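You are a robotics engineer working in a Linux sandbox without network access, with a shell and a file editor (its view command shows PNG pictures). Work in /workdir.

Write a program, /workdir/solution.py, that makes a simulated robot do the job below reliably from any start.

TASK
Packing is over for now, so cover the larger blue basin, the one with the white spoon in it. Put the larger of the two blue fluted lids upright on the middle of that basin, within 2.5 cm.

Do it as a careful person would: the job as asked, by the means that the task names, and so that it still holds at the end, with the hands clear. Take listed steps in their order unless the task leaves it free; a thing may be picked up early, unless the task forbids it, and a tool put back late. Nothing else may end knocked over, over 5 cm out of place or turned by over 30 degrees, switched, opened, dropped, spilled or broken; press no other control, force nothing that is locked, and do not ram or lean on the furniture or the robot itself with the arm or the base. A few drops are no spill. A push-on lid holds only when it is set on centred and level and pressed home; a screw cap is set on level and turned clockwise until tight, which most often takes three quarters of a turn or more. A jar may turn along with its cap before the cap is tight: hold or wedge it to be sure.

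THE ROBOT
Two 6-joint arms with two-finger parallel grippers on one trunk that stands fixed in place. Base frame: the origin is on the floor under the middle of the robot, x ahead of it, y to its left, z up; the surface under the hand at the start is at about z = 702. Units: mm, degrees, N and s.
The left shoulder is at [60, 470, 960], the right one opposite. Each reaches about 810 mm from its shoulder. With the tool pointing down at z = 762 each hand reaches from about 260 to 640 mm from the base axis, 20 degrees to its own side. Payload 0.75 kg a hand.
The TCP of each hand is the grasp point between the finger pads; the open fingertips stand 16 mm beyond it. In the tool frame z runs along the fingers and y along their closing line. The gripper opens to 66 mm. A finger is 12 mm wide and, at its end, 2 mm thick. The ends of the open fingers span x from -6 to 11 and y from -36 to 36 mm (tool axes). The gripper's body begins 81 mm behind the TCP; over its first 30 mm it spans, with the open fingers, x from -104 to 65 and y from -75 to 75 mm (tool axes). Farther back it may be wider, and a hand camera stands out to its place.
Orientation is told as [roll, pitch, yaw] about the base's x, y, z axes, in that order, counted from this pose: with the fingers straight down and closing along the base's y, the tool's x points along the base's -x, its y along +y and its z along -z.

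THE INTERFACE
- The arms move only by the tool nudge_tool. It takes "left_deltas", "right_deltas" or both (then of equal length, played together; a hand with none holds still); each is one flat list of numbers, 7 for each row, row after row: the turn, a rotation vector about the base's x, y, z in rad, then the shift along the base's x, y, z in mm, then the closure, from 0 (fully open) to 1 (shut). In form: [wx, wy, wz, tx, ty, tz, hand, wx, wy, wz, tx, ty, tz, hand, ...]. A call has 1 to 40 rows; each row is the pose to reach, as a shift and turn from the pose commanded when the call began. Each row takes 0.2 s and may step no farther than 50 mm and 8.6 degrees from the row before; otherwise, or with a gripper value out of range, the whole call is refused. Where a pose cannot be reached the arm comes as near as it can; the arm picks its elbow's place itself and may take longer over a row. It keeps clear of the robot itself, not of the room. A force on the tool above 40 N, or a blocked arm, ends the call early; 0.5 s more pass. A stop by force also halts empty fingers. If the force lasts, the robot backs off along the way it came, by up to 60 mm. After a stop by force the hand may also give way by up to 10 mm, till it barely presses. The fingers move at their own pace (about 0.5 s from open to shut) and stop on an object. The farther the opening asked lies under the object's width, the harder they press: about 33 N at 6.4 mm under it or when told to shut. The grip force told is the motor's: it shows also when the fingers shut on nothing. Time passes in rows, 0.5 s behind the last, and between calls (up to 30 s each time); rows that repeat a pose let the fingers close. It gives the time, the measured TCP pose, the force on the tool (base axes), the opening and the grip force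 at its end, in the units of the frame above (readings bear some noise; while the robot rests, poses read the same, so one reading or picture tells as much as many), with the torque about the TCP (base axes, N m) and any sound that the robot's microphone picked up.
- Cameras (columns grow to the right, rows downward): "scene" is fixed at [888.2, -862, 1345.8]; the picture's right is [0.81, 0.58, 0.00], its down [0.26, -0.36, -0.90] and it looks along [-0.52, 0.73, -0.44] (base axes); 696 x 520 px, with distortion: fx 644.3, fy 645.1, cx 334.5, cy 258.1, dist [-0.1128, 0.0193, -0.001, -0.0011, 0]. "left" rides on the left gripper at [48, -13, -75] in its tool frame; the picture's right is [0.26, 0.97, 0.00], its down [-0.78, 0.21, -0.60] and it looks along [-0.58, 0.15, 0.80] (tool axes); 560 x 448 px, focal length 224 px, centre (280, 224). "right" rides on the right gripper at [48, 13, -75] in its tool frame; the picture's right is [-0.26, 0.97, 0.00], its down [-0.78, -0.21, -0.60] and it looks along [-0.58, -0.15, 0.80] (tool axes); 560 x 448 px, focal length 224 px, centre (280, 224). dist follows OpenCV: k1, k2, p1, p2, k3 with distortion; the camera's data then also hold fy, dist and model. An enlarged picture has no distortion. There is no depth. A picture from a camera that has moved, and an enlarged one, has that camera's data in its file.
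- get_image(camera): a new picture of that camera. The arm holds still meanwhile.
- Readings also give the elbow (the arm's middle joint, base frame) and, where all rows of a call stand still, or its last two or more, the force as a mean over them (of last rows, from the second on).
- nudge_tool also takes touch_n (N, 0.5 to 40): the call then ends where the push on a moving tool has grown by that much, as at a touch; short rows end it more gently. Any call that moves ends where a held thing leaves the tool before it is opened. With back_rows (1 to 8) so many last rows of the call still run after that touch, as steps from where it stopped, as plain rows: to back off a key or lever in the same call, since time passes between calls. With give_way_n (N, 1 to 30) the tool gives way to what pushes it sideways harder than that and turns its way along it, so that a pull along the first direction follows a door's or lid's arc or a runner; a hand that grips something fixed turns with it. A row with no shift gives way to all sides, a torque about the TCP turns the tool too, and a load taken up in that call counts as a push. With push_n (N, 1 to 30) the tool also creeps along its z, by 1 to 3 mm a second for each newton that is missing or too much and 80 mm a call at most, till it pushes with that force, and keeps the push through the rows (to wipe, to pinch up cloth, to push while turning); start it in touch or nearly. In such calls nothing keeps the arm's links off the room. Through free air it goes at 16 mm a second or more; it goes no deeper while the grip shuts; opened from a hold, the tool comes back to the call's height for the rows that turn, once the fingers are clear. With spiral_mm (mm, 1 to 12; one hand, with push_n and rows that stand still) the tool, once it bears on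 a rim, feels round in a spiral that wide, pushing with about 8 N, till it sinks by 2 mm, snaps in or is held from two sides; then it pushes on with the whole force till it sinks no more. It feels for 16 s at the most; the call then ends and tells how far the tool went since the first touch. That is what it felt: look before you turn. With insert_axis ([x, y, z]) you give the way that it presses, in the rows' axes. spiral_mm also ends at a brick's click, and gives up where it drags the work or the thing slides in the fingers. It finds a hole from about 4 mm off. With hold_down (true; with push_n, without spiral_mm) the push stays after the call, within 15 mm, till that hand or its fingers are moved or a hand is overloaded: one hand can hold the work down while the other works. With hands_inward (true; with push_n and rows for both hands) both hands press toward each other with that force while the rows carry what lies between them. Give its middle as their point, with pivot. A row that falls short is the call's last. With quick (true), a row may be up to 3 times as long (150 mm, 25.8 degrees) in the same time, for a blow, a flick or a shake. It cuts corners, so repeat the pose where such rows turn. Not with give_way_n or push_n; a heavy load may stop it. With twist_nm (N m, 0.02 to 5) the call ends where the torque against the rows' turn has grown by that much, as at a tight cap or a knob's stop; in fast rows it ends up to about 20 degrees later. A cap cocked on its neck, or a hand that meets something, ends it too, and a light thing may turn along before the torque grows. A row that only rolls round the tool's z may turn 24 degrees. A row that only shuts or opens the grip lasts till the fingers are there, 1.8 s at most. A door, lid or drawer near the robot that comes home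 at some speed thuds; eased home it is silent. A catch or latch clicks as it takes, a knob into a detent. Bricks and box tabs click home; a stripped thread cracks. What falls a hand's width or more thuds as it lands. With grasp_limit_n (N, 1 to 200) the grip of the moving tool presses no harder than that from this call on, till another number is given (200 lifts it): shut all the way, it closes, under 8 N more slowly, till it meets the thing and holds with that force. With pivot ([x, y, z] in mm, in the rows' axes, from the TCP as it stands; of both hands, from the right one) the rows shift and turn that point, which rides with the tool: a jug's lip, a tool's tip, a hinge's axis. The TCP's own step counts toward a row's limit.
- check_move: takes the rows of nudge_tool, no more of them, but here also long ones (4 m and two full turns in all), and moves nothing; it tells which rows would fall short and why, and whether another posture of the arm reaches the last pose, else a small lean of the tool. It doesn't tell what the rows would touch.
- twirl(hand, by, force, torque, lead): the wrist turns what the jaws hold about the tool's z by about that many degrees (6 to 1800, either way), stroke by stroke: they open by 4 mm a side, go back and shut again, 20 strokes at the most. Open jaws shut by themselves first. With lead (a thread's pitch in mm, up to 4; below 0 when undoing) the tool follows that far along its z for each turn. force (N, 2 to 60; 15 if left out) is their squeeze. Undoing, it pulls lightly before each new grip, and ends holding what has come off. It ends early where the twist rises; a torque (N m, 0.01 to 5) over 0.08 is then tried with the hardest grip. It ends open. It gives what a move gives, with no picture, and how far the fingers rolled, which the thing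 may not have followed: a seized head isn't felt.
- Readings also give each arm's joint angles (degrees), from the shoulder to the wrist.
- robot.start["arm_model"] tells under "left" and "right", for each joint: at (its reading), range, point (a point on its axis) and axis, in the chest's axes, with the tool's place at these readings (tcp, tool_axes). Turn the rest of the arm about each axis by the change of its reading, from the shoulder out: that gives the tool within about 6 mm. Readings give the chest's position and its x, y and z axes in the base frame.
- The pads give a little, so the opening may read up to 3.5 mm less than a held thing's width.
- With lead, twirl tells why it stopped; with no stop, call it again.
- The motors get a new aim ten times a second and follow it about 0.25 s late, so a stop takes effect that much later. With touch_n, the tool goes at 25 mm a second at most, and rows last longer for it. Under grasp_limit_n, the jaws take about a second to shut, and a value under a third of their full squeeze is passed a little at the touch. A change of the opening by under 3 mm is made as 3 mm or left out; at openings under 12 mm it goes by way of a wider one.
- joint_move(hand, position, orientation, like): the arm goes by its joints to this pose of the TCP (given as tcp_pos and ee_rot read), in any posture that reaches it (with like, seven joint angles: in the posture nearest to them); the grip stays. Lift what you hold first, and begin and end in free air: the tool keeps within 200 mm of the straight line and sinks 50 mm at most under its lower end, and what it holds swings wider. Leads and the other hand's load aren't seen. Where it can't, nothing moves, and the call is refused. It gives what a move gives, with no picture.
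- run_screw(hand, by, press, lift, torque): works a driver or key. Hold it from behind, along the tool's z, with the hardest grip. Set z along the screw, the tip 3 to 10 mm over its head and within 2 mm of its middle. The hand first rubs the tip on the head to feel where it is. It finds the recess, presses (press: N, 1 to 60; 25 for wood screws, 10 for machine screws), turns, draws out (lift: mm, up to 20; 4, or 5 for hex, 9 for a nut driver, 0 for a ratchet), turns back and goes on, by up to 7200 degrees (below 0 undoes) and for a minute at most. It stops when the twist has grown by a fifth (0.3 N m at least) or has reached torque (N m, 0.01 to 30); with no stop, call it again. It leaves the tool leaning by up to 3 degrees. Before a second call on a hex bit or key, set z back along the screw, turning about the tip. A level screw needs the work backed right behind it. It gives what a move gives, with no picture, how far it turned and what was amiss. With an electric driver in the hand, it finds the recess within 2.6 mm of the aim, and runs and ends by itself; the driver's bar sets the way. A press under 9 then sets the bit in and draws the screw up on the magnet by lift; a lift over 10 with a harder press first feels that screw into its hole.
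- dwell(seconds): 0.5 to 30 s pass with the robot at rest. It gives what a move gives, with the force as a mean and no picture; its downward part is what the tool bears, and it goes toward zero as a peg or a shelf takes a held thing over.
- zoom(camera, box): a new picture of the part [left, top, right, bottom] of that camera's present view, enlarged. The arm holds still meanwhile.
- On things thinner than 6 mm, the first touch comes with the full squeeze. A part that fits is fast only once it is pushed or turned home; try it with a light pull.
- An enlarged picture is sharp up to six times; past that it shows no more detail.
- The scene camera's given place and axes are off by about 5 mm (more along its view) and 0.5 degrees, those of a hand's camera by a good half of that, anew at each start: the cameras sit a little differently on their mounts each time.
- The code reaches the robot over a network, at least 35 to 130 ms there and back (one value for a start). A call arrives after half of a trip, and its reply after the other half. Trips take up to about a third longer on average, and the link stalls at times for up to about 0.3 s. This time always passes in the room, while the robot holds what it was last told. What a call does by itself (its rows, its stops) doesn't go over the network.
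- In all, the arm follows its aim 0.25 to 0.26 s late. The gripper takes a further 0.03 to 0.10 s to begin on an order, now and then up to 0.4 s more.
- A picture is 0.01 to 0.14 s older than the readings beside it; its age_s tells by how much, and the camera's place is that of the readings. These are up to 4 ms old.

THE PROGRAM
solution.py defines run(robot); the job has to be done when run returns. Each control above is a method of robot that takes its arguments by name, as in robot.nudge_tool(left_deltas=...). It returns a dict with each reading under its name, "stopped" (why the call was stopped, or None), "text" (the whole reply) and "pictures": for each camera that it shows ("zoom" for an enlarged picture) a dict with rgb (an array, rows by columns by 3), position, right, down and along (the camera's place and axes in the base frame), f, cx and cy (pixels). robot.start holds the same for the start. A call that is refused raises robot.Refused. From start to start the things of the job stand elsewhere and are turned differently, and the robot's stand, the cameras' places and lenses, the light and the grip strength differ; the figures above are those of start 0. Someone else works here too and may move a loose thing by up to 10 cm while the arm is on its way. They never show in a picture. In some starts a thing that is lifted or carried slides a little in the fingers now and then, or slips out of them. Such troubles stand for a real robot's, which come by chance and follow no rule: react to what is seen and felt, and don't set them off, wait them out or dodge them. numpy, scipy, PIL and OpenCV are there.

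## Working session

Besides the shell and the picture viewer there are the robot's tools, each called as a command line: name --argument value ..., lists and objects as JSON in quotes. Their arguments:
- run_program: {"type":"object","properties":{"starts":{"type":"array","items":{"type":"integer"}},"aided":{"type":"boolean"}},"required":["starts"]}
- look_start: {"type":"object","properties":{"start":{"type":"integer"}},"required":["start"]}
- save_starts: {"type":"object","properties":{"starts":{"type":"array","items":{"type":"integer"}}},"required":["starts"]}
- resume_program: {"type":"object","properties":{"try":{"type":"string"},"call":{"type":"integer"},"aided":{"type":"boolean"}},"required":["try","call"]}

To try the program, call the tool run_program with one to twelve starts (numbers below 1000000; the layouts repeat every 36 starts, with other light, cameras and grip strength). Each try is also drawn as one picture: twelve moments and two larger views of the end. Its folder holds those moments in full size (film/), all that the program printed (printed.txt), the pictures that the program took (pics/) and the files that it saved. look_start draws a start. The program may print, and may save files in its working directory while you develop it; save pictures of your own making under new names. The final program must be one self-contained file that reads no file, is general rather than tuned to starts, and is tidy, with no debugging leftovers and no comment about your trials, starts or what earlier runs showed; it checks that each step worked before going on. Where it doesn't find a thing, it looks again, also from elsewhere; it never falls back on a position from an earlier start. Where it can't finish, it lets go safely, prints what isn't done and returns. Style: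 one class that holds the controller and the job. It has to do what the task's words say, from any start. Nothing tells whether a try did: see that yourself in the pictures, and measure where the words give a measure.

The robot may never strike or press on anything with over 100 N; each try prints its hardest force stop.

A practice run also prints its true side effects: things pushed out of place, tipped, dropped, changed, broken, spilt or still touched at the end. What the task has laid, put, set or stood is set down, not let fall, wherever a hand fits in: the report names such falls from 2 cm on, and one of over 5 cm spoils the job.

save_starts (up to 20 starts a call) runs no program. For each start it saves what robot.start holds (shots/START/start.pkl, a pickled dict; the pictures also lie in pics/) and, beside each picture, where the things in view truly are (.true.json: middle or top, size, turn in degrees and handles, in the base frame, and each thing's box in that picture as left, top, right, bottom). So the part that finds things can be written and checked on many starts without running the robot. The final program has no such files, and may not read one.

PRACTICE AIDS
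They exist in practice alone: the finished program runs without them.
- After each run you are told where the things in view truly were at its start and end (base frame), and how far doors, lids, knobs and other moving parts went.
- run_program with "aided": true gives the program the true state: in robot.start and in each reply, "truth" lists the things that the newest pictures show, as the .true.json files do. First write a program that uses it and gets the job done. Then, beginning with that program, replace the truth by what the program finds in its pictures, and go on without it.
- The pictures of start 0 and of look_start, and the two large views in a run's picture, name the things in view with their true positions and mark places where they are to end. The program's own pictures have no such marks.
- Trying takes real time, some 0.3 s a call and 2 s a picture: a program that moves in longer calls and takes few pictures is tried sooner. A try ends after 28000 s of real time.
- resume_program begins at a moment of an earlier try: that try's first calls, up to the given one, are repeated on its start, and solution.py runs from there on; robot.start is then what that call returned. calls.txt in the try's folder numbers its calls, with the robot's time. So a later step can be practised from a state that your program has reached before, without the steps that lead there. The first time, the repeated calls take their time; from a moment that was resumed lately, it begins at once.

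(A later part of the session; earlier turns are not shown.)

run_program --starts '[993600,993603,993606,993609,993612,993615,993618,993621,993624,993627,993630,993633]'

```text
start 993600: the program ran to its end; ended at 184 s after 105 calls; force stops 0; side effects: none; picture: runs/030_start993600/film.png
truly, at the start (base frame, mm): large fluted lid middle [329.0, 133.0, 726.0], turned -90.0 degrees; large serving basin middle [390.0, -127.0, 743.0], turned -90.0 degrees; serving spoon middle [363.0, -136.0, 747.0], turned 39.0 degrees; broken biscuit middle [338.0, -95.0, 709.0], turned -92.0 degrees; icing crumb middle [335.0, -122.0, 707.0], turned -92.0 degrees; icing crumb middle [320.0, -98.0, 707.0], turned -92.0 degrees; icing crumb middle [321.0, -88.0, 707.0], turned -92.0 degrees; icing crumb middle [326.0, -77.0, 708.0], turned -92.0 degrees; icing crumb middle [342.0, -77.0, 708.0], turned -93.0 degrees; ring biscuit middle [466.0, -133.0, 711.0], turned -92.0 degrees; ring biscuit middle [467.0, -94.0, 712.0], turned -92.0 degrees; taped biscuit carton middle [706.0, 11.0, 822.0], turned -88.0 degrees
truly, at the end (base frame, mm): large fluted lid middle [388.0, -128.0, 807.0], turned -91.0 degrees; large serving basin middle [390.0, -127.0, 743.0], turned -90.0 degrees; serving spoon middle [364.0, -136.0, 747.0], turned 39.0 degrees; ring biscuit middle [466.0, -133.0, 711.0], turned -92.0 degrees; ring biscuit middle [467.0, -94.0, 712.0], turned -92.0 degrees; taped biscuit carton middle [706.0, 11.0, 822.0], turned -88.0 degrees
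Done: the large lid lies on the middle of the large basin.

start 993603: the program ran to its end; ended at 177 s after 103 calls; force stops 0; side effects: none; picture: runs/030_start993603/film.png
truly, at the start (base frame, mm): large fluted lid middle [336.0, 272.0, 726.0], turned -90.0 degrees; large serving basin middle [340.0, -157.0, 743.0], turned -90.0 degrees; ring biscuit middle [417.0, -124.0, 712.0], turned -92.0 degrees; serving spoon middle [313.0, -166.0, 747.0], turned 39.0 degrees; ring biscuit middle [416.0, -163.0, 711.0], turned -92.0 degrees; icing crumb middle [323.0, -201.0, 706.0], turned -92.0 degrees; taped biscuit carton middle [656.0, 11.0, 822.0], turned -88.0 degrees; crumpled film bag middle [583.0, 318.0, 710.0], its own corners [[542.0, 263.0, 710.0], [611.0, 256.0, 711.0], [623.0, 366.0, 709.0], [553.0, 373.0, 709.0]], 100% lying open
truly, at the end (base frame, mm): large fluted lid middle [336.0, -156.0, 807.0], turned -90.0 degrees; large serving basin middle [340.0, -157.0, 743.0], turned -90.0 degrees; serving spoon middle [314.0, -166.0, 747.0], turned 39.0 degrees; taped biscuit carton middle [656.0, 11.0, 822.0], turned -88.0 degrees; crumpled film bag middle [583.0, 318.0, 710.0], its own corners [[542.0, 263.0, 710.0], [611.0, 256.0, 711.0], [623.0, 366.0, 709.0], [553.0, 373.0, 709.0]], 100% lying open; four-ring packet middle [503.0, 677.0, 714.0], turned -97.0 degrees
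Done: the large lid lies on the middle of the large basin.

start 993606: the program ran to its end; ended at 177 s after 101 calls; force stops 0; side effects: none; picture: runs/030_start993606/film.png
truly, at the start (base frame, mm): large fluted lid middle [368.0, 19.0, 726.0], turned -90.0 degrees; large serving basin middle [390.0, -201.0, 743.0], turned -90.0 degrees; serving spoon middle [363.0, -210.0, 747.0], turned 39.0 degrees; icing crumb middle [373.0, -245.0, 706.0], turned -92.0 degrees; icing crumb middle [342.0, -151.0, 708.0], turned -93.0 degrees; icing crumb middle [326.0, -151.0, 708.0], turned -92.0 degrees; ring biscuit middle [466.0, -207.0, 711.0], turned -92.0 degrees; icing crumb middle [321.0, -162.0, 707.0], turned -92.0 degrees; broken biscuit middle [338.0, -169.0, 709.0], turned -92.0 degrees; icing crumb middle [335.0, -196.0, 707.0], turned -92.0 degrees; ring biscuit middle [467.0, -168.0, 712.0], turned -92.0 degrees; taped biscuit carton middle [706.0, -39.0, 822.0], turned -88.0 degrees; crumpled film bag middle [633.0, 267.0, 710.0], its own corners [[592.0, 213.0, 710.0], [661.0, 206.0, 711.0], [673.0, 316.0, 709.0], [603.0, 323.0, 709.0]], 100% lying open
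truly, at the end (base frame, mm): large fluted lid middle [389.0, -201.0, 807.0], turned -88.0 degrees; large serving basin middle [390.0, -201.0, 743.0], turned -90.0 degrees; serving spoon middle [364.0, -210.0, 747.0], turned 39.0 degrees; taped biscuit carton middle [706.0, -39.0, 822.0], turned -88.0 degrees; four-ring packet middle [553.0, 627.0, 714.0], turned -97.0 degrees
Starting afresh, since the right arm was stopped: stopped in row 6 (right hand): the held thing left the tool; the commanded pose is now the measured one.
Done: the large lid lies on the middle of the large basin.

start 993609: the program ran to its end; ended at 102 s after 56 calls; force stops 0; side effects: none; picture: runs/030_start993609/film.png
truly, at the start (base frame, mm): large fluted lid middle [350.0, 316.0, 726.0], turned -90.0 degrees; large serving basin middle [390.0, -8.0, 743.0], turned -90.0 degrees; serving spoon middle [363.0, -17.0, 747.0], turned 39.0 degrees; broken biscuit middle [338.0, 24.0, 709.0], turned -92.0 degrees; icing crumb middle [335.0, -3.0, 707.0], turned -92.0 degrees; icing crumb middle [326.0, 42.0, 708.0], turned -92.0 degrees; ring biscuit middle [466.0, -14.0, 711.0], turned -92.0 degrees; ring biscuit middle [467.0, 25.0, 712.0], turned -92.0 degrees; four-ring packet middle [553.0, 627.0, 714.0], turned -97.0 degrees; crumpled film bag middle [633.0, 267.0, 710.0], its own corners [[592.0, 213.0, 710.0], [661.0, 206.0, 711.0], [673.0, 316.0, 709.0], [603.0, 323.0, 709.0]], 100% lying open; full carrier bag middle [497.0, 725.0, 731.0], turned -102.0 degrees; rubber scrap middle [735.0, 467.0, 709.0], turned -90.0 degrees; small fluted lid middle [680.0, 653.0, 730.0], turned -93.0 degrees; taped biscuit carton middle [706.0, -39.0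, 822.0], turned -88.0 degrees
truly, at the end (base frame, mm): large fluted lid middle [391.0, -7.0, 807.0], turned -90.0 degrees; large serving basin middle [390.0, -8.0, 743.0], turned -90.0 degrees; taped biscuit carton middle [706.0, -39.0, 822.0], turned -88.0 degrees; four-ring packet middle [553.0, 627.0, 714.0], turned -97.0 degrees
Done: the large lid lies on the middle of the large basin.

start 993612: the program ran to its end; ended at 94 s after 53 calls; force stops 0; side effects: none; picture: runs/030_start993612/film.png
truly, at the start (base frame, mm): large fluted lid middle [403.0, 128.0, 726.0], turned -90.0 degrees; large serving basin middle [374.0, -70.0, 743.0], turned -90.0 degrees; serving spoon middle [347.0, -79.0, 747.0], turned 39.0 degrees; icing crumb middle [319.0, -65.0, 707.0], turned -92.0 degrees; broken biscuit middle [322.0, -38.0, 709.0], turned -92.0 degrees; icing crumb middle [304.0, -41.0, 707.0], turned -92.0 degrees; icing crumb middle [305.0, -31.0, 707.0], turned -92.0 degrees; icing crumb middle [326.0, -20.0, 708.0], turned -93.0 degrees; icing crumb middle [310.0, -20.0, 708.0], turned -92.0 degrees; ring biscuit middle [450.0, -76.0, 711.0], turned -92.0 degrees; ring biscuit middle [451.0, -37.0, 712.0], turned -92.0 degrees; crumpled film bag middle [683.0, 317.0, 710.0], its own corners [[642.0, 263.0, 710.0], [711.0, 256.0, 711.0], [723.0, 366.0, 709.0], [653.0, 373.0, 709.0]], 100% lying open; taped biscuit carton middle [756.0, 11.0, 822.0], turned -88.0 degrees
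truly, at the end (base frame, mm): large fluted lid middle [376.0, -68.0, 810.0], turned -89.0 degrees; large serving basin middle [374.0, -70.0, 743.0], turned -90.0 degrees; serving spoon middle [347.0, -80.0, 747.0], turned 39.0 degrees; broken biscuit middle [321.0, -39.0, 709.0], turned -92.0 degrees; taped biscuit carton middle [756.0, 11.0, 822.0], turned -88.0 degrees
Done: the large lid lies on the middle of the large basin.

start 993615: the program ran to its end; ended at 91 s after 56 calls; force stops 0; side effects: none; picture: runs/030_start993615/film.png
truly, at the start (base frame, mm): large fluted lid middle [337.0, -17.0, 726.0], turned -90.0 degrees; large serving basin middle [390.0, -251.0, 743.0], turned -90.0 degrees; icing crumb middle [373.0, -295.0, 706.0], turned -92.0 degrees; serving spoon middle [363.0, -260.0, 747.0], turned 39.0 degrees; ring biscuit middle [466.0, -257.0, 711.0], turned -92.0 degrees; icing crumb middle [335.0, -246.0, 707.0], turned -92.0 degrees; ring biscuit middle [467.0, -218.0, 712.0], turned -92.0 degrees; broken biscuit middle [338.0, -219.0, 709.0], turned -92.0 degrees; icing crumb middle [326.0, -201.0, 708.0], turned -92.0 degrees; taped biscuit carton middle [706.0, -89.0, 822.0], turned -88.0 degrees; crumpled film bag middle [633.0, 218.0, 710.0], its own corners [[592.0, 163.0, 710.0], [661.0, 156.0, 711.0], [673.0, 266.0, 709.0], [603.0, 273.0, 709.0]], 100% lying open
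truly, at the end (base frame, mm): large fluted lid middle [387.0, -251.0, 807.0], turned -89.0 degrees; large serving basin middle [390.0, -251.0, 743.0], turned -90.0 degrees; serving spoon middle [364.0, -259.0, 747.0], turned 39.0 degrees; broken biscuit middle [338.0, -219.0, 709.0], turned -92.0 degrees; taped biscuit carton middle [706.0, -89.0, 822.0], turned -88.0 degrees; four-ring packet middle [553.0, 577.0, 714.0], turned -97.0 degrees; full carrier bag middle [497.0, 675.0, 731.0], turned -102.0 degrees
Done: the large lid lies on the middle of the large basin.

start 993618: the program ran to its end; ended at 133 s after 73 calls; force stops 0; side effects: none; picture: runs/030_start993618/film.png
truly, at the start (base frame, mm): large fluted lid middle [372.0, 320.0, 726.0], turned -90.0 degrees; large serving basin middle [390.0, 105.0, 743.0], turned -90.0 degrees; serving spoon middle [363.0, 96.0, 747.0], turned 39.0 degrees; icing crumb middle [335.0, 110.0, 707.0], turned -92.0 degrees; icing crumb middle [320.0, 134.0, 707.0], turned -92.0 degrees; broken biscuit middle [338.0, 137.0, 709.0], turned -92.0 degrees; icing crumb middle [321.0, 144.0, 707.0], turned -92.0 degrees; icing crumb middle [326.0, 155.0, 708.0], turned -92.0 degrees; icing crumb middle [342.0, 155.0, 708.0], turned -93.0 degrees; ring biscuit middle [466.0, 99.0, 711.0], turned -92.0 degrees; ring biscuit middle [467.0, 138.0, 712.0], turned -92.0 degrees; crumpled film bag middle [633.0, 318.0, 710.0], its own corners [[592.0, 263.0, 710.0], [661.0, 256.0, 711.0], [673.0, 366.0, 709.0], [603.0, 373.0, 709.0]], 100% lying open; four-ring packet middle [553.0, 677.0, 714.0], turned -97.0 degrees; taped biscuit carton middle [706.0, 11.0, 822.0], turned -88.0 degrees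; full carrier bag middle [497.0, 775.0, 731.0], turned -102.0 degrees
truly, at the end (base frame, mm): large fluted lid middle [390.0, 106.0, 806.0], turned -90.0 degrees; large serving basin middle [390.0, 105.0, 743.0], turned -90.0 degrees; taped biscuit carton middle [706.0, 11.0, 822.0], turned -88.0 degrees; ring biscuit middle [337.0, -726.0, 727.0], turned -140.0 degrees; ring biscuit middle [387.0, -734.0, 732.0], turned -72.0 degrees; small serving basin middle [370.0, -750.0, 736.0], turned -86.0 degrees; ring biscuit middle [364.0, -733.0, 719.0], turned 21.0 degrees; ring biscuit middle [321.0, -731.0, 712.0], turned -92.0 degrees; ring biscuit middle [414.0, -727.0, 712.0], turned 111.0 degrees; ring biscuit middle [345.0, -760.0, 730.0], turned -101.0 degrees; crumpled film bag middle [633.0, 318.0, 710.0], its own corners [[592.0, 263.0, 710.0], [661.0, 256.0, 711.0], [673.0, 366.0, 709.0], [603.0, 373.0, 709.0]], 100% lying open; ring biscuit middle [427.0, -745.0, 722.0], turned 45.0 degrees
Starting afresh, since the lid is no longer where it was.
Done: the large lid lies on the middle of the large basin.

start 993621: the program ran to its end; ended at 100 s after 60 calls; force stops 0; side effects: none; picture: runs/030_start993621/film.png
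truly, at the start (base frame, mm): large fluted lid middle [381.0, 81.0, 726.0], turned -90.0 degrees; large serving basin middle [390.0, -194.0, 743.0], turned -90.0 degrees; serving spoon middle [363.0, -203.0, 747.0], turned 39.0 degrees; icing crumb middle [335.0, -189.0, 707.0], turned -92.0 degrees; broken biscuit middle [338.0, -162.0, 709.0], turned -92.0 degrees; icing crumb middle [320.0, -165.0, 707.0], turned -92.0 degrees; icing crumb middle [342.0, -144.0, 708.0], turned -93.0 degrees; icing crumb middle [321.0, -155.0, 707.0], turned -92.0 degrees; icing crumb middle [326.0, -144.0, 708.0], turned -92.0 degrees; ring biscuit middle [466.0, -200.0, 711.0], turned -92.0 degrees; ring biscuit middle [467.0, -161.0, 712.0], turned -92.0 degrees; taped biscuit carton middle [706.0, 11.0, 822.0], turned -88.0 degrees; crumpled film bag middle [633.0, 317.0, 710.0], its own corners [[592.0, 263.0, 710.0], [661.0, 256.0, 711.0], [673.0, 366.0, 709.0], [603.0, 373.0, 709.0]], 100% lying open
truly, at the end (base frame, mm): large fluted lid middle [387.0, -193.0, 807.0], turned -90.0 degrees; large serving basin middle [390.0, -194.0, 743.0], turned -90.0 degrees; serving spoon middle [364.0, -202.0, 747.0], turned 39.0 degrees; taped biscuit carton middle [706.0, 11.0, 822.0], turned -88.0 degrees
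Done: the large lid lies on the middle of the large basin.

start 993624: the program ran to its end; ended at 101 s after 55 calls; force stops 0; side effects: none; picture: runs/030_start993624/film.png
truly, at the start (base frame, mm): large fluted lid middle [334.0, 291.0, 726.0], turned -90.0 degrees; large serving basin middle [390.0, -41.0, 743.0], turned -90.0 degrees; serving spoon middle [363.0, -50.0, 747.0], turned 39.0 degrees; icing crumb middle [320.0, -12.0, 707.0], turned -92.0 degrees; icing crumb middle [321.0, -2.0, 707.0], turned -92.0 degrees; broken biscuit middle [338.0, -9.0, 709.0], turned -92.0 degrees; icing crumb middle [335.0, -36.0, 707.0], turned -92.0 degrees; icing crumb middle [326.0, 9.0, 708.0], turned -92.0 degrees; icing crumb middle [342.0, 9.0, 708.0], turned -93.0 degrees; ring biscuit middle [466.0, -47.0, 711.0], turned -92.0 degrees; ring biscuit middle [467.0, -8.0, 712.0], turned -92.0 degrees; crumpled film bag middle [633.0, 317.0, 710.0], its own corners [[592.0, 263.0, 710.0], [661.0, 256.0, 711.0], [673.0, 366.0, 709.0], [603.0, 373.0, 709.0]], 100% lying open; four-ring packet middle [553.0, 677.0, 714.0], turned -97.0 degrees; taped biscuit carton middle [706.0, 11.0, 822.0], turned -88.0 degrees; rubber scrap middle [735.0, 517.0, 709.0], turned -90.0 degrees
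truly, at the end (base frame, mm): large fluted lid middle [392.0, -38.0, 810.0], turned -90.0 degrees; large serving basin middle [390.0, -41.0, 743.0], turned -90.0 degrees; serving spoon middle [363.0, -49.0, 747.0], turned 39.0 degrees; taped biscuit carton middle [706.0, 11.0, 822.0], turned -88.0 degrees; four-ring packet middle [553.0, 677.0, 714.0], turned -97.0 degrees; crumpled film bag middle [633.0, 317.0, 710.0], its own corners [[592.0, 263.0, 710.0], [661.0, 256.0, 711.0], [673.0, 366.0, 709.0], [603.0, 373.0, 709.0]], 100% lying open
Done: the large lid lies on the middle of the large basin.

start 993627: the program ran to its end; ended at 90 s after 53 calls; force stops 0; side effects: none; picture: runs/030_start993627/film.png
truly, at the start (base frame, mm): large fluted lid middle [323.0, 281.0, 726.0], turned -90.0 degrees; large serving basin middle [340.0, 60.0, 743.0], turned -90.0 degrees; serving spoon middle [313.0, 51.0, 747.0], turned 39.0 degrees; ring biscuit middle [416.0, 54.0, 711.0], turned -92.0 degrees; icing crumb middle [285.0, 65.0, 707.0], turned -92.0 degrees; ring biscuit middle [417.0, 93.0, 712.0], turned -92.0 degrees; broken biscuit middle [288.0, 92.0, 709.0], turned -92.0 degrees; icing crumb middle [292.0, 110.0, 708.0], turned -93.0 degrees; icing crumb middle [276.0, 110.0, 708.0], turned -92.0 degrees; taped biscuit carton middle [656.0, 11.0, 822.0], turned -88.0 degrees; four-ring packet middle [503.0, 677.0, 714.0], turned -97.0 degrees; crumpled film bag middle [583.0, 318.0, 710.0], its own corners [[542.0, 263.0, 710.0], [611.0, 256.0, 711.0], [623.0, 366.0, 709.0], [553.0, 373.0, 709.0]], 100% lying open; full carrier bag middle [447.0, 775.0, 731.0], turned -102.0 degrees
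truly, at the end (base frame, mm): large fluted lid middle [340.0, 60.0, 807.0], turned -90.0 degrees; large serving basin middle [340.0, 60.0, 743.0], turned -90.0 degrees; taped biscuit carton middle [656.0, 11.0, 822.0], turned -88.0 degrees; ring biscuit middle [337.0, -734.0, 732.0], turned -72.0 degrees; small serving basin middle [320.0, -750.0, 736.0], turned -86.0 degrees; ring biscuit middle [314.0, -733.0, 719.0], turned 21.0 degrees; ring biscuit middle [363.0, -727.0, 712.0], turned 111.0 degrees; ring biscuit middle [377.0, -745.0, 722.0], turned 45.0 degrees; ring biscuit middle [341.0, -771.0, 727.0], turned -6.0 degrees
Done: the large lid lies on the middle of the large basin.

start 993630: the program ran to its end; ended at 95 s after 59 calls; force stops 0; side effects: none; picture: runs/030_start993630/film.png
truly, at the start (base frame, mm): large fluted lid middle [342.0, -77.0, 726.0], turned -90.0 degrees; large serving basin middle [390.0, -290.0, 743.0], turned -90.0 degrees; icing crumb middle [326.0, -240.0, 708.0], turned -92.0 degrees; serving spoon middle [363.0, -299.0, 747.0], turned 39.0 degrees; icing crumb middle [342.0, -240.0, 708.0], turned -93.0 degrees; broken biscuit middle [338.0, -258.0, 709.0], turned -92.0 degrees; icing crumb middle [335.0, -285.0, 707.0], turned -92.0 degrees; ring biscuit middle [466.0, -296.0, 711.0], turned -92.0 degrees; ring biscuit middle [467.0, -257.0, 712.0], turned -92.0 degrees; ring biscuit middle [337.0, -776.0, 727.0], turned -140.0 degrees; ring biscuit middle [387.0, -784.0, 732.0], turned -72.0 degrees; ring biscuit middle [364.0, -783.0, 719.0], turned 21.0 degrees; small serving basin middle [370.0, -800.0, 736.0], turned -86.0 degrees; ring biscuit middle [413.0, -777.0, 712.0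], turned 111.0 degrees; ring biscuit middle [321.0, -781.0, 712.0], turned -92.0 degrees; ring biscuit middle [427.0, -795.0, 722.0], turned 45.0 degrees
truly, at the end (base frame, mm): large fluted lid middle [390.0, -290.0, 807.0], turned -89.0 degrees; large serving basin middle [390.0, -290.0, 743.0], turned -90.0 degrees; serving spoon middle [363.0, -299.0, 747.0], turned 39.0 degrees; four-ring packet middle [553.0, 627.0, 714.0], turned -97.0 degrees; taped biscuit carton middle [706.0, -39.0, 822.0], turned -88.0 degrees
Done: the large lid lies on the middle of the large basin.

start 993633: the program ran to its end; ended at 104 s after 55 calls; force stops 0; side effects: none; picture: runs/030_start993633/film.png
truly, at the start (base frame, mm): large fluted lid middle [272.0, 405.0, 726.0], turned -90.0 degrees; large serving basin middle [340.0, 64.0, 743.0], turned -90.0 degrees; serving spoon middle [313.0, 55.0, 747.0], turned 39.0 degrees; icing crumb middle [285.0, 69.0, 707.0], turned -92.0 degrees; broken biscuit middle [288.0, 96.0, 709.0], turned -92.0 degrees; icing crumb middle [270.0, 93.0, 707.0], turned -92.0 degrees; icing crumb middle [271.0, 103.0, 707.0], turned -92.0 degrees; icing crumb middle [276.0, 114.0, 708.0], turned -92.0 degrees; icing crumb middle [292.0, 114.0, 708.0], turned -93.0 degrees; ring biscuit middle [416.0, 58.0, 711.0], turned -92.0 degrees; ring biscuit middle [417.0, 97.0, 712.0], turned -92.0 degrees; taped biscuit carton middle [656.0, -39.0, 822.0], turned -88.0 degrees; crumpled film bag middle [583.0, 268.0, 710.0], its own corners [[542.0, 213.0, 710.0], [611.0, 206.0, 711.0], [623.0, 316.0, 709.0], [553.0, 323.0, 709.0]], 100% lying open
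truly, at the end (base frame, mm): large fluted lid middle [340.0, 66.0, 807.0], turned -90.0 degrees; large serving basin middle [340.0, 64.0, 743.0], turned -90.0 degrees; taped biscuit carton middle [656.0, -39.0, 822.0], turned -88.0 degrees; crumpled film bag middle [583.0, 268.0, 710.0], its own corners [[542.0, 213.0, 710.0], [611.0, 206.0, 711.0], [623.0, 316.0, 709.0], [553.0, 323.0, 709.0]], 100% lying open
Done: the large lid lies on the middle of the large basin.
```

run_program --starts '[994321,994324,994327,994330,994333,994336,994339,994342,994345,994348,994351,994354]'

```text
start 994321: the program ran to its end; ended at 218 s after 117 calls; force stops 0; side effects: none; picture: runs/031_start994321/film.png
truly, at the start (base frame, mm): large fluted lid middle [320.0, 70.0, 726.0], turned -90.0 degrees; large serving basin middle [390.0, -157.0, 743.0], turned -90.0 degrees; serving spoon middle [363.0, -166.0, 747.0], turned 39.0 degrees; icing crumb middle [373.0, -201.0, 706.0], turned -92.0 degrees; icing crumb middle [335.0, -152.0, 707.0], turned -92.0 degrees; broken biscuit middle [338.0, -125.0, 709.0], turned -92.0 degrees; icing crumb middle [320.0, -128.0, 707.0], turned -92.0 degrees; icing crumb middle [342.0, -107.0, 708.0], turned -93.0 degrees; icing crumb middle [321.0, -118.0, 707.0], turned -92.0 degrees; icing crumb middle [326.0, -107.0, 708.0], turned -92.0 degrees; ring biscuit middle [466.0, -163.0, 711.0], turned -92.0 degrees; ring biscuit middle [467.0, -124.0, 712.0], turned -92.0 degrees; taped biscuit carton middle [706.0, 11.0, 822.0], turned -88.0 degrees
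truly, at the end (base frame, mm): large fluted lid middle [386.0, -159.0, 807.0], turned -89.0 degrees; large serving basin middle [390.0, -157.0, 743.0], turned -90.0 degrees; serving spoon middle [364.0, -166.0, 747.0], turned 39.0 degrees; taped biscuit carton middle [706.0, 11.0, 822.0], turned -88.0 degrees
Starting afresh, since the lid is no longer where it was.
Done: the large lid lies on the middle of the large basin.

start 994324: the program ran to its end; ended at 134 s after 74 calls; force stops 0; side effects: none; picture: runs/031_start994324/film.png
truly, at the start (base frame, mm): large fluted lid middle [369.0, 165.0, 726.0], turned -90.0 degrees; large serving basin middle [440.0, -153.0, 743.0], turned -90.0 degrees; serving spoon middle [413.0, -162.0, 747.0], turned 39.0 degrees; icing crumb middle [376.0, -103.0, 708.0], turned -92.0 degrees; broken biscuit middle [388.0, -121.0, 709.0], turned -92.0 degrees; icing crumb middle [385.0, -148.0, 707.0], turned -92.0 degrees; ring biscuit middle [517.0, -120.0, 712.0], turned -92.0 degrees; ring biscuit middle [516.0, -159.0, 711.0], turned -92.0 degrees
truly, at the end (base frame, mm): large fluted lid middle [444.0, -152.0, 810.0], turned -90.0 degrees; large serving basin middle [440.0, -153.0, 743.0], turned -90.0 degrees; serving spoon middle [414.0, -161.0, 747.0], turned 39.0 degrees; broken biscuit middle [388.0, -121.0, 709.0], turned -92.0 degrees; taped biscuit carton middle [756.0, 11.0, 822.0], turned -88.0 degrees
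Starting afresh, since the lid is no longer where it was.
Done: the large lid lies on the middle of the large basin.

start 994327: the program ran to its end; ended at 95 s after 52 calls; force stops 0; side effects: none; picture: runs/031_start994327/film.png
truly, at the start (base frame, mm): large fluted lid middle [424.0, 198.0, 726.0], turned -90.0 degrees; large serving basin middle [440.0, -18.0, 743.0], turned -90.0 degrees; serving spoon middle [413.0, -27.0, 747.0], turned 39.0 degrees; icing crumb middle [385.0, -13.0, 707.0], turned -92.0 degrees; broken biscuit middle [388.0, 14.0, 709.0], turned -92.0 degrees; icing crumb middle [376.0, 32.0, 708.0], turned -92.0 degrees; ring biscuit middle [516.0, -24.0, 711.0], turned -92.0 degrees; ring biscuit middle [517.0, 15.0, 712.0], turned -92.0 degrees; crumpled film bag middle [683.0, 267.0, 710.0], its own corners [[642.0, 213.0, 710.0], [711.0, 206.0, 711.0], [723.0, 316.0, 709.0], [653.0, 323.0, 709.0]], 100% lying open
truly, at the end (base frame, mm): large fluted lid middle [437.0, -16.0, 807.0], turned -90.0 degrees; large serving basin middle [440.0, -18.0, 743.0], turned -90.0 degrees; taped biscuit carton middle [756.0, -39.0, 822.0], turned -88.0 degrees; four-ring packet middle [603.0, 627.0, 714.0], turned -97.0 degrees
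Done: the large lid lies on the middle of the large basin.

start 994330: the program ran to its end; ended at 182 s after 102 calls; force stops 0; side effects: none; picture: runs/031_start994330/film.png
truly, at the start (base frame, mm): large fluted lid middle [320.0, 140.0, 726.0], turned -90.0 degrees; large serving basin middle [390.0, -142.0, 743.0], turned -90.0 degrees; serving spoon middle [363.0, -151.0, 747.0], turned 39.0 degrees; broken biscuit middle [338.0, -110.0, 709.0], turned -92.0 degrees; icing crumb middle [335.0, -137.0, 707.0], turned -92.0 degrees; icing crumb middle [321.0, -103.0, 707.0], turned -92.0 degrees; icing crumb middle [326.0, -92.0, 708.0], turned -92.0 degrees; icing crumb middle [342.0, -92.0, 708.0], turned -93.0 degrees; ring biscuit middle [466.0, -148.0, 711.0], turned -92.0 degrees; ring biscuit middle [467.0, -109.0, 712.0], turned -92.0 degrees; taped biscuit carton middle [706.0, 11.0, 822.0], turned -88.0 degrees; crumpled film bag middle [633.0, 318.0, 710.0], its own corners [[592.0, 263.0, 710.0], [661.0, 256.0, 711.0], [673.0, 366.0, 709.0], [603.0, 373.0, 709.0]], 100% lying open
truly, at the end (base frame, mm): large fluted lid middle [386.0, -143.0, 808.0], turned -90.0 degrees; large serving basin middle [389.0, -142.0, 743.0], turned -90.0 degrees; serving spoon middle [363.0, -150.0, 747.0], turned 39.0 degrees; taped biscuit carton middle [706.0, 11.0, 822.0], turned -88.0 degrees; four-ring packet middle [553.0, 677.0, 714.0], turned -97.0 degrees; crumpled film bag middle [633.0, 318.0, 710.0], its own corners [[592.0, 263.0, 710.0], [661.0, 256.0, 711.0], [673.0, 366.0, 709.0], [603.0, 373.0, 709.0]], 100% lying open
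Done: the large lid lies on the middle of the large basin.

start 994333: the program ran to its end; ended at 176 s after 104 calls; force stops 0; side effects: none; picture: runs/031_start994333/film.png
truly, at the start (base frame, mm): large fluted lid middle [373.0, 171.0, 726.0], turned -90.0 degrees; large serving basin middle [408.0, -120.0, 743.0], turned -90.0 degrees; serving spoon middle [381.0, -129.0, 747.0], turned 39.0 degrees; icing crumb middle [344.0, -70.0, 708.0], turned -92.0 degrees; broken biscuit middle [356.0, -88.0, 709.0], turned -92.0 degrees; icing crumb middle [353.0, -115.0, 707.0], turned -92.0 degrees; ring biscuit middle [485.0, -87.0, 712.0], turned -92.0 degrees; ring biscuit middle [484.0, -126.0, 711.0], turned -92.0 degrees
truly, at the end (base frame, mm): large fluted lid middle [405.0, -121.0, 807.0], turned -89.0 degrees; large serving basin middle [408.0, -120.0, 743.0], turned -90.0 degrees; serving spoon middle [382.0, -128.0, 747.0], turned 39.0 degrees; taped biscuit carton middle [756.0, -39.0, 822.0], turned -88.0 degrees
Done: the large lid lies on the middle of the large basin.

start 994336: the program ran to its end; ended at 108 s after 62 calls; force stops 0; side effects: none; picture: runs/031_start994336/film.png
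truly, at the start (base frame, mm): large fluted lid middle [434.0, 368.0, 726.0], turned -90.0 degrees; large serving basin middle [440.0, -5.0, 743.0], turned -90.0 degrees; serving spoon middle [413.0, -14.0, 747.0], turned 39.0 degrees; icing crumb middle [385.0, 0.0, 707.0], turned -92.0 degrees; broken biscuit middle [388.0, 27.0, 709.0], turned -92.0 degrees; icing crumb middle [376.0, 45.0, 708.0], turned -92.0 degrees; ring biscuit middle [516.0, -11.0, 711.0], turned -92.0 degrees; ring biscuit middle [517.0, 28.0, 712.0], turned -92.0 degrees; crumpled film bag middle [683.0, 267.0, 710.0], its own corners [[642.0, 213.0, 710.0], [711.0, 206.0, 711.0], [723.0, 316.0, 709.0], [653.0, 323.0, 709.0]], 100% lying open; four-ring packet middle [603.0, 627.0, 714.0], turned -97.0 degrees
truly, at the end (base frame, mm): large fluted lid middle [448.0, -5.0, 809.0], turned -87.0 degrees; large serving basin middle [440.0, -5.0, 743.0], turned -90.0 degrees; serving spoon middle [414.0, -14.0, 747.0], turned 38.0 degrees; taped biscuit carton middle [756.0, -39.0, 822.0], turned -88.0 degrees
Done: the large lid lies on the middle of the large basin.

start 994339: the program ran to its end; ended at 359 s after 199 calls; force stops 0; side effects: none; picture: runs/031_start994339/film.png
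truly, at the start (base frame, mm): large fluted lid middle [347.0, 277.0, 726.0], turned -90.0 degrees; large serving basin middle [390.0, -137.0, 743.0], turned -90.0 degrees; serving spoon middle [363.0, -146.0, 747.0], turned 39.0 degrees; broken biscuit middle [338.0, -105.0, 709.0], turned -92.0 degrees; icing crumb middle [342.0, -87.0, 708.0], turned -93.0 degrees; icing crumb middle [326.0, -87.0, 708.0], turned -92.0 degrees; icing crumb middle [335.0, -132.0, 707.0], turned -92.0 degrees; ring biscuit middle [467.0, -104.0, 712.0], turned -92.0 degrees; ring biscuit middle [466.0, -143.0, 711.0], turned -92.0 degrees; taped biscuit carton middle [706.0, 11.0, 822.0], turned -88.0 degrees; crumpled film bag middle [633.0, 317.0, 710.0], its own corners [[592.0, 263.0, 710.0], [661.0, 256.0, 711.0], [673.0, 366.0, 709.0], [603.0, 373.0, 709.0]], 100% lying open
truly, at the end (base frame, mm): large fluted lid middle [390.0, -138.0, 807.0], turned -90.0 degrees; large serving basin middle [390.0, -137.0, 743.0], turned -90.0 degrees; serving spoon middle [364.0, -146.0, 747.0], turned 39.0 degrees; taped biscuit carton middle [706.0, 11.0, 822.0], turned -88.0 degrees; four-ring packet middle [553.0, 677.0, 714.0], turned -97.0 degrees
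Starting afresh, since the right arm was stopped: stopped in row 8 (right hand): the held thing left the tool; the commanded pose is now the measured one.
Starting afresh, since the lid is no longer where it was.
Done: the large lid lies on the middle of the large basin.

start 994342: the program ran to its end; ended at 102 s after 59 calls; force stops 0; side effects: none; picture: runs/031_start994342/film.png
truly, at the start (base frame, mm): large fluted lid middle [308.0, 42.0, 726.0], turned -90.0 degrees; large serving basin middle [340.0, -159.0, 743.0], turned -90.0 degrees; serving spoon middle [313.0, -168.0, 747.0], turned 39.0 degrees; ring biscuit middle [416.0, -165.0, 711.0], turned -92.0 degrees; ring biscuit middle [417.0, -126.0, 712.0], turned -92.0 degrees; icing crumb middle [285.0, -154.0, 707.0], turned -92.0 degrees; broken biscuit middle [288.0, -127.0, 709.0], turned -92.0 degrees; icing crumb middle [292.0, -109.0, 708.0], turned -93.0 degrees; icing crumb middle [270.0, -130.0, 707.0], turned -92.0 degrees; icing crumb middle [271.0, -120.0, 707.0], turned -92.0 degrees; icing crumb middle [276.0, -109.0, 708.0], turned -92.0 degrees; taped biscuit carton middle [656.0, -39.0, 822.0], turned -88.0 degrees; crumpled film bag middle [583.0, 268.0, 710.0], its own corners [[542.0, 213.0, 710.0], [611.0, 206.0, 711.0], [623.0, 316.0, 709.0], [553.0, 323.0, 709.0]], 100% lying open
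truly, at the end (base frame, mm): large fluted lid middle [339.0, -158.0, 807.0], turned -91.0 degrees; large serving basin middle [340.0, -159.0, 743.0], turned -90.0 degrees; serving spoon middle [313.0, -168.0, 747.0], turned 39.0 degrees; taped biscuit carton middle [656.0, -39.0, 822.0], turned -88.0 degrees; four-ring packet middle [503.0, 627.0, 714.0], turned -97.0 degrees; full carrier bag middle [447.0, 725.0, 731.0], turned -102.0 degrees; crumpled film bag middle [583.0, 268.0, 710.0], its own corners [[542.0, 213.0, 710.0], [611.0, 206.0, 711.0], [623.0, 316.0, 709.0], [553.0, 323.0, 709.0]], 100% lying open
Done: the large lid lies on the middle of the large basin.

start 994345: the program ran to its end; ended at 172 s after 91 calls; force stops 0; side effects: none; picture: runs/031_start994345/film.png
truly, at the start (base frame, mm): large fluted lid middle [294.0, 330.0, 726.0], turned -90.0 degrees; large serving basin middle [340.0, 30.0, 743.0], turned -90.0 degrees; serving spoon middle [313.0, 21.0, 747.0], turned 39.0 degrees; broken biscuit middle [288.0, 62.0, 709.0], turned -92.0 degrees; icing crumb middle [285.0, 35.0, 707.0], turned -92.0 degrees; icing crumb middle [270.0, 59.0, 707.0], turned -92.0 degrees; icing crumb middle [271.0, 69.0, 707.0], turned -92.0 degrees; icing crumb middle [276.0, 80.0, 708.0], turned -92.0 degrees; icing crumb middle [292.0, 80.0, 708.0], turned -93.0 degrees; ring biscuit middle [416.0, 24.0, 711.0], turned -92.0 degrees; ring biscuit middle [417.0, 63.0, 712.0], turned -92.0 degrees; four-ring packet middle [503.0, 627.0, 714.0], turned -97.0 degrees; crumpled film bag middle [583.0, 268.0, 710.0], its own corners [[542.0, 213.0, 710.0], [611.0, 206.0, 711.0], [623.0, 316.0, 709.0], [553.0, 323.0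, 709.0]], 100% lying open; full carrier bag middle [447.0, 725.0, 731.0], turned -102.0 degrees; taped biscuit carton middle [656.0, -39.0, 822.0], turned -88.0 degrees; rubber scrap middle [684.0, 467.0, 709.0], turned -90.0 degrees
truly, at the end (base frame, mm): large fluted lid middle [340.0, 30.0, 807.0], turned -90.0 degrees; large serving basin middle [340.0, 30.0, 743.0], turned -90.0 degrees; serving spoon middle [313.0, 21.0, 747.0], turned 39.0 degrees; taped biscuit carton middle [656.0, -39.0, 822.0], turned -88.0 degrees; crumpled film bag middle [583.0, 268.0, 710.0], its own corners [[542.0, 213.0, 710.0], [611.0, 206.0, 711.0], [623.0, 316.0, 709.0], [553.0, 323.0, 709.0]], 100% lying open
Starting afresh, since the left arm was stopped: stopped in row 11 (left hand): the held thing left the tool; the commanded pose is now the measured one.
Done: the large lid lies on the middle of the large basin.

start 994348: the program ran to its end; ended at 302 s after 162 calls; force stops 0; side effects: none; picture: runs/031_start994348/film.png
truly, at the start (base frame, mm): large fluted lid middle [453.0, 306.0, 726.0], turned -90.0 degrees; large serving basin middle [426.0, -120.0, 743.0], turned -90.0 degrees; serving spoon middle [399.0, -129.0, 747.0], turned 39.0 degrees; icing crumb middle [357.0, -81.0, 707.0], turned -92.0 degrees; broken biscuit middle [374.0, -88.0, 709.0], turned -92.0 degrees; icing crumb middle [362.0, -70.0, 708.0], turned -92.0 degrees; icing crumb middle [378.0, -70.0, 708.0], turned -93.0 degrees; icing crumb middle [371.0, -115.0, 707.0], turned -92.0 degrees; ring biscuit middle [503.0, -87.0, 712.0], turned -92.0 degrees; ring biscuit middle [502.0, -126.0, 711.0], turned -92.0 degrees; crumpled film bag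 middle [733.0, 268.0, 710.0], its own corners [[692.0, 213.0, 710.0], [761.0, 206.0, 711.0], [773.0, 316.0, 709.0], [703.0, 323.0, 709.0]], 100% lying open
truly, at the end (base frame, mm): large fluted lid middle [425.0, -122.0, 807.0], turned -90.0 degrees; large serving basin middle [426.0, -120.0, 743.0], turned -90.0 degrees; serving spoon middle [400.0, -128.0, 747.0], turned 39.0 degrees; taped biscuit carton middle [806.0, -39.0, 822.0], turned -88.0 degrees
Starting afresh, since the lid is no longer where it was.
Done: the large lid lies on the middle of the large basin.

start 994351: the program ran to its end; ended at 90 s after 54 calls; force stops 0; side effects: none; picture: runs/031_start994351/film.png
truly, at the start (base frame, mm): large fluted lid middle [364.0, -67.0, 726.0], turned -90.0 degrees; large serving basin middle [390.0, -293.0, 743.0], turned -90.0 degrees; serving spoon middle [363.0, -302.0, 747.0], turned 39.0 degrees; icing crumb middle [335.0, -288.0, 707.0], turned -92.0 degrees; broken biscuit middle [338.0, -261.0, 709.0], turned -92.0 degrees; icing crumb middle [326.0, -243.0, 708.0], turned -92.0 degrees; ring biscuit middle [466.0, -299.0, 711.0], turned -92.0 degrees; ring biscuit middle [467.0, -260.0, 712.0], turned -92.0 degrees; taped biscuit carton middle [706.0, -39.0, 822.0], turned -88.0 degrees
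truly, at the end (base frame, mm): large fluted lid middle [391.0, -294.0, 807.0], turned -88.0 degrees; large serving basin middle [390.0, -293.0, 743.0], turned -90.0 degrees; serving spoon middle [363.0, -302.0, 747.0], turned 39.0 degrees; four-ring packet middle [553.0, 627.0, 714.0], turned -97.0 degrees; taped biscuit carton middle [706.0, -39.0, 822.0], turned -88.0 degrees
Done: the large lid lies on the middle of the large basin.

start 994354: the program ran to its end; ended at 237 s after 128 calls; force stops 0; side effects: none; picture: runs/031_start994354/film.png
truly, at the start (base frame, mm): large fluted lid middle [355.0, 68.0, 726.0], turned -90.0 degrees; large serving basin middle [390.0, -189.0, 743.0], turned -90.0 degrees; serving spoon middle [363.0, -198.0, 747.0], turned 39.0 degrees; ring biscuit middle [466.0, -195.0, 711.0], turned -92.0 degrees; ring biscuit middle [467.0, -156.0, 712.0], turned -92.0 degrees; icing crumb middle [335.0, -184.0, 707.0], turned -92.0 degrees; broken biscuit middle [338.0, -157.0, 709.0], turned -92.0 degrees; taped biscuit carton middle [706.0, -39.0, 822.0], turned -88.0 degrees
truly, at the end (base frame, mm): large fluted lid middle [388.0, -190.0, 807.0], turned -90.0 degrees; large serving basin middle [390.0, -189.0, 743.0], turned -90.0 degrees; serving spoon middle [363.0, -197.0, 747.0], turned 39.0 degrees; taped biscuit carton middle [706.0, -39.0, 822.0], turned -88.0 degrees; four-ring packet middle [553.0, 627.0, 714.0], turned -97.0 degrees
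Starting afresh, since the lid is no longer where it was.
Done: the large lid lies on the middle of the large basin.
```

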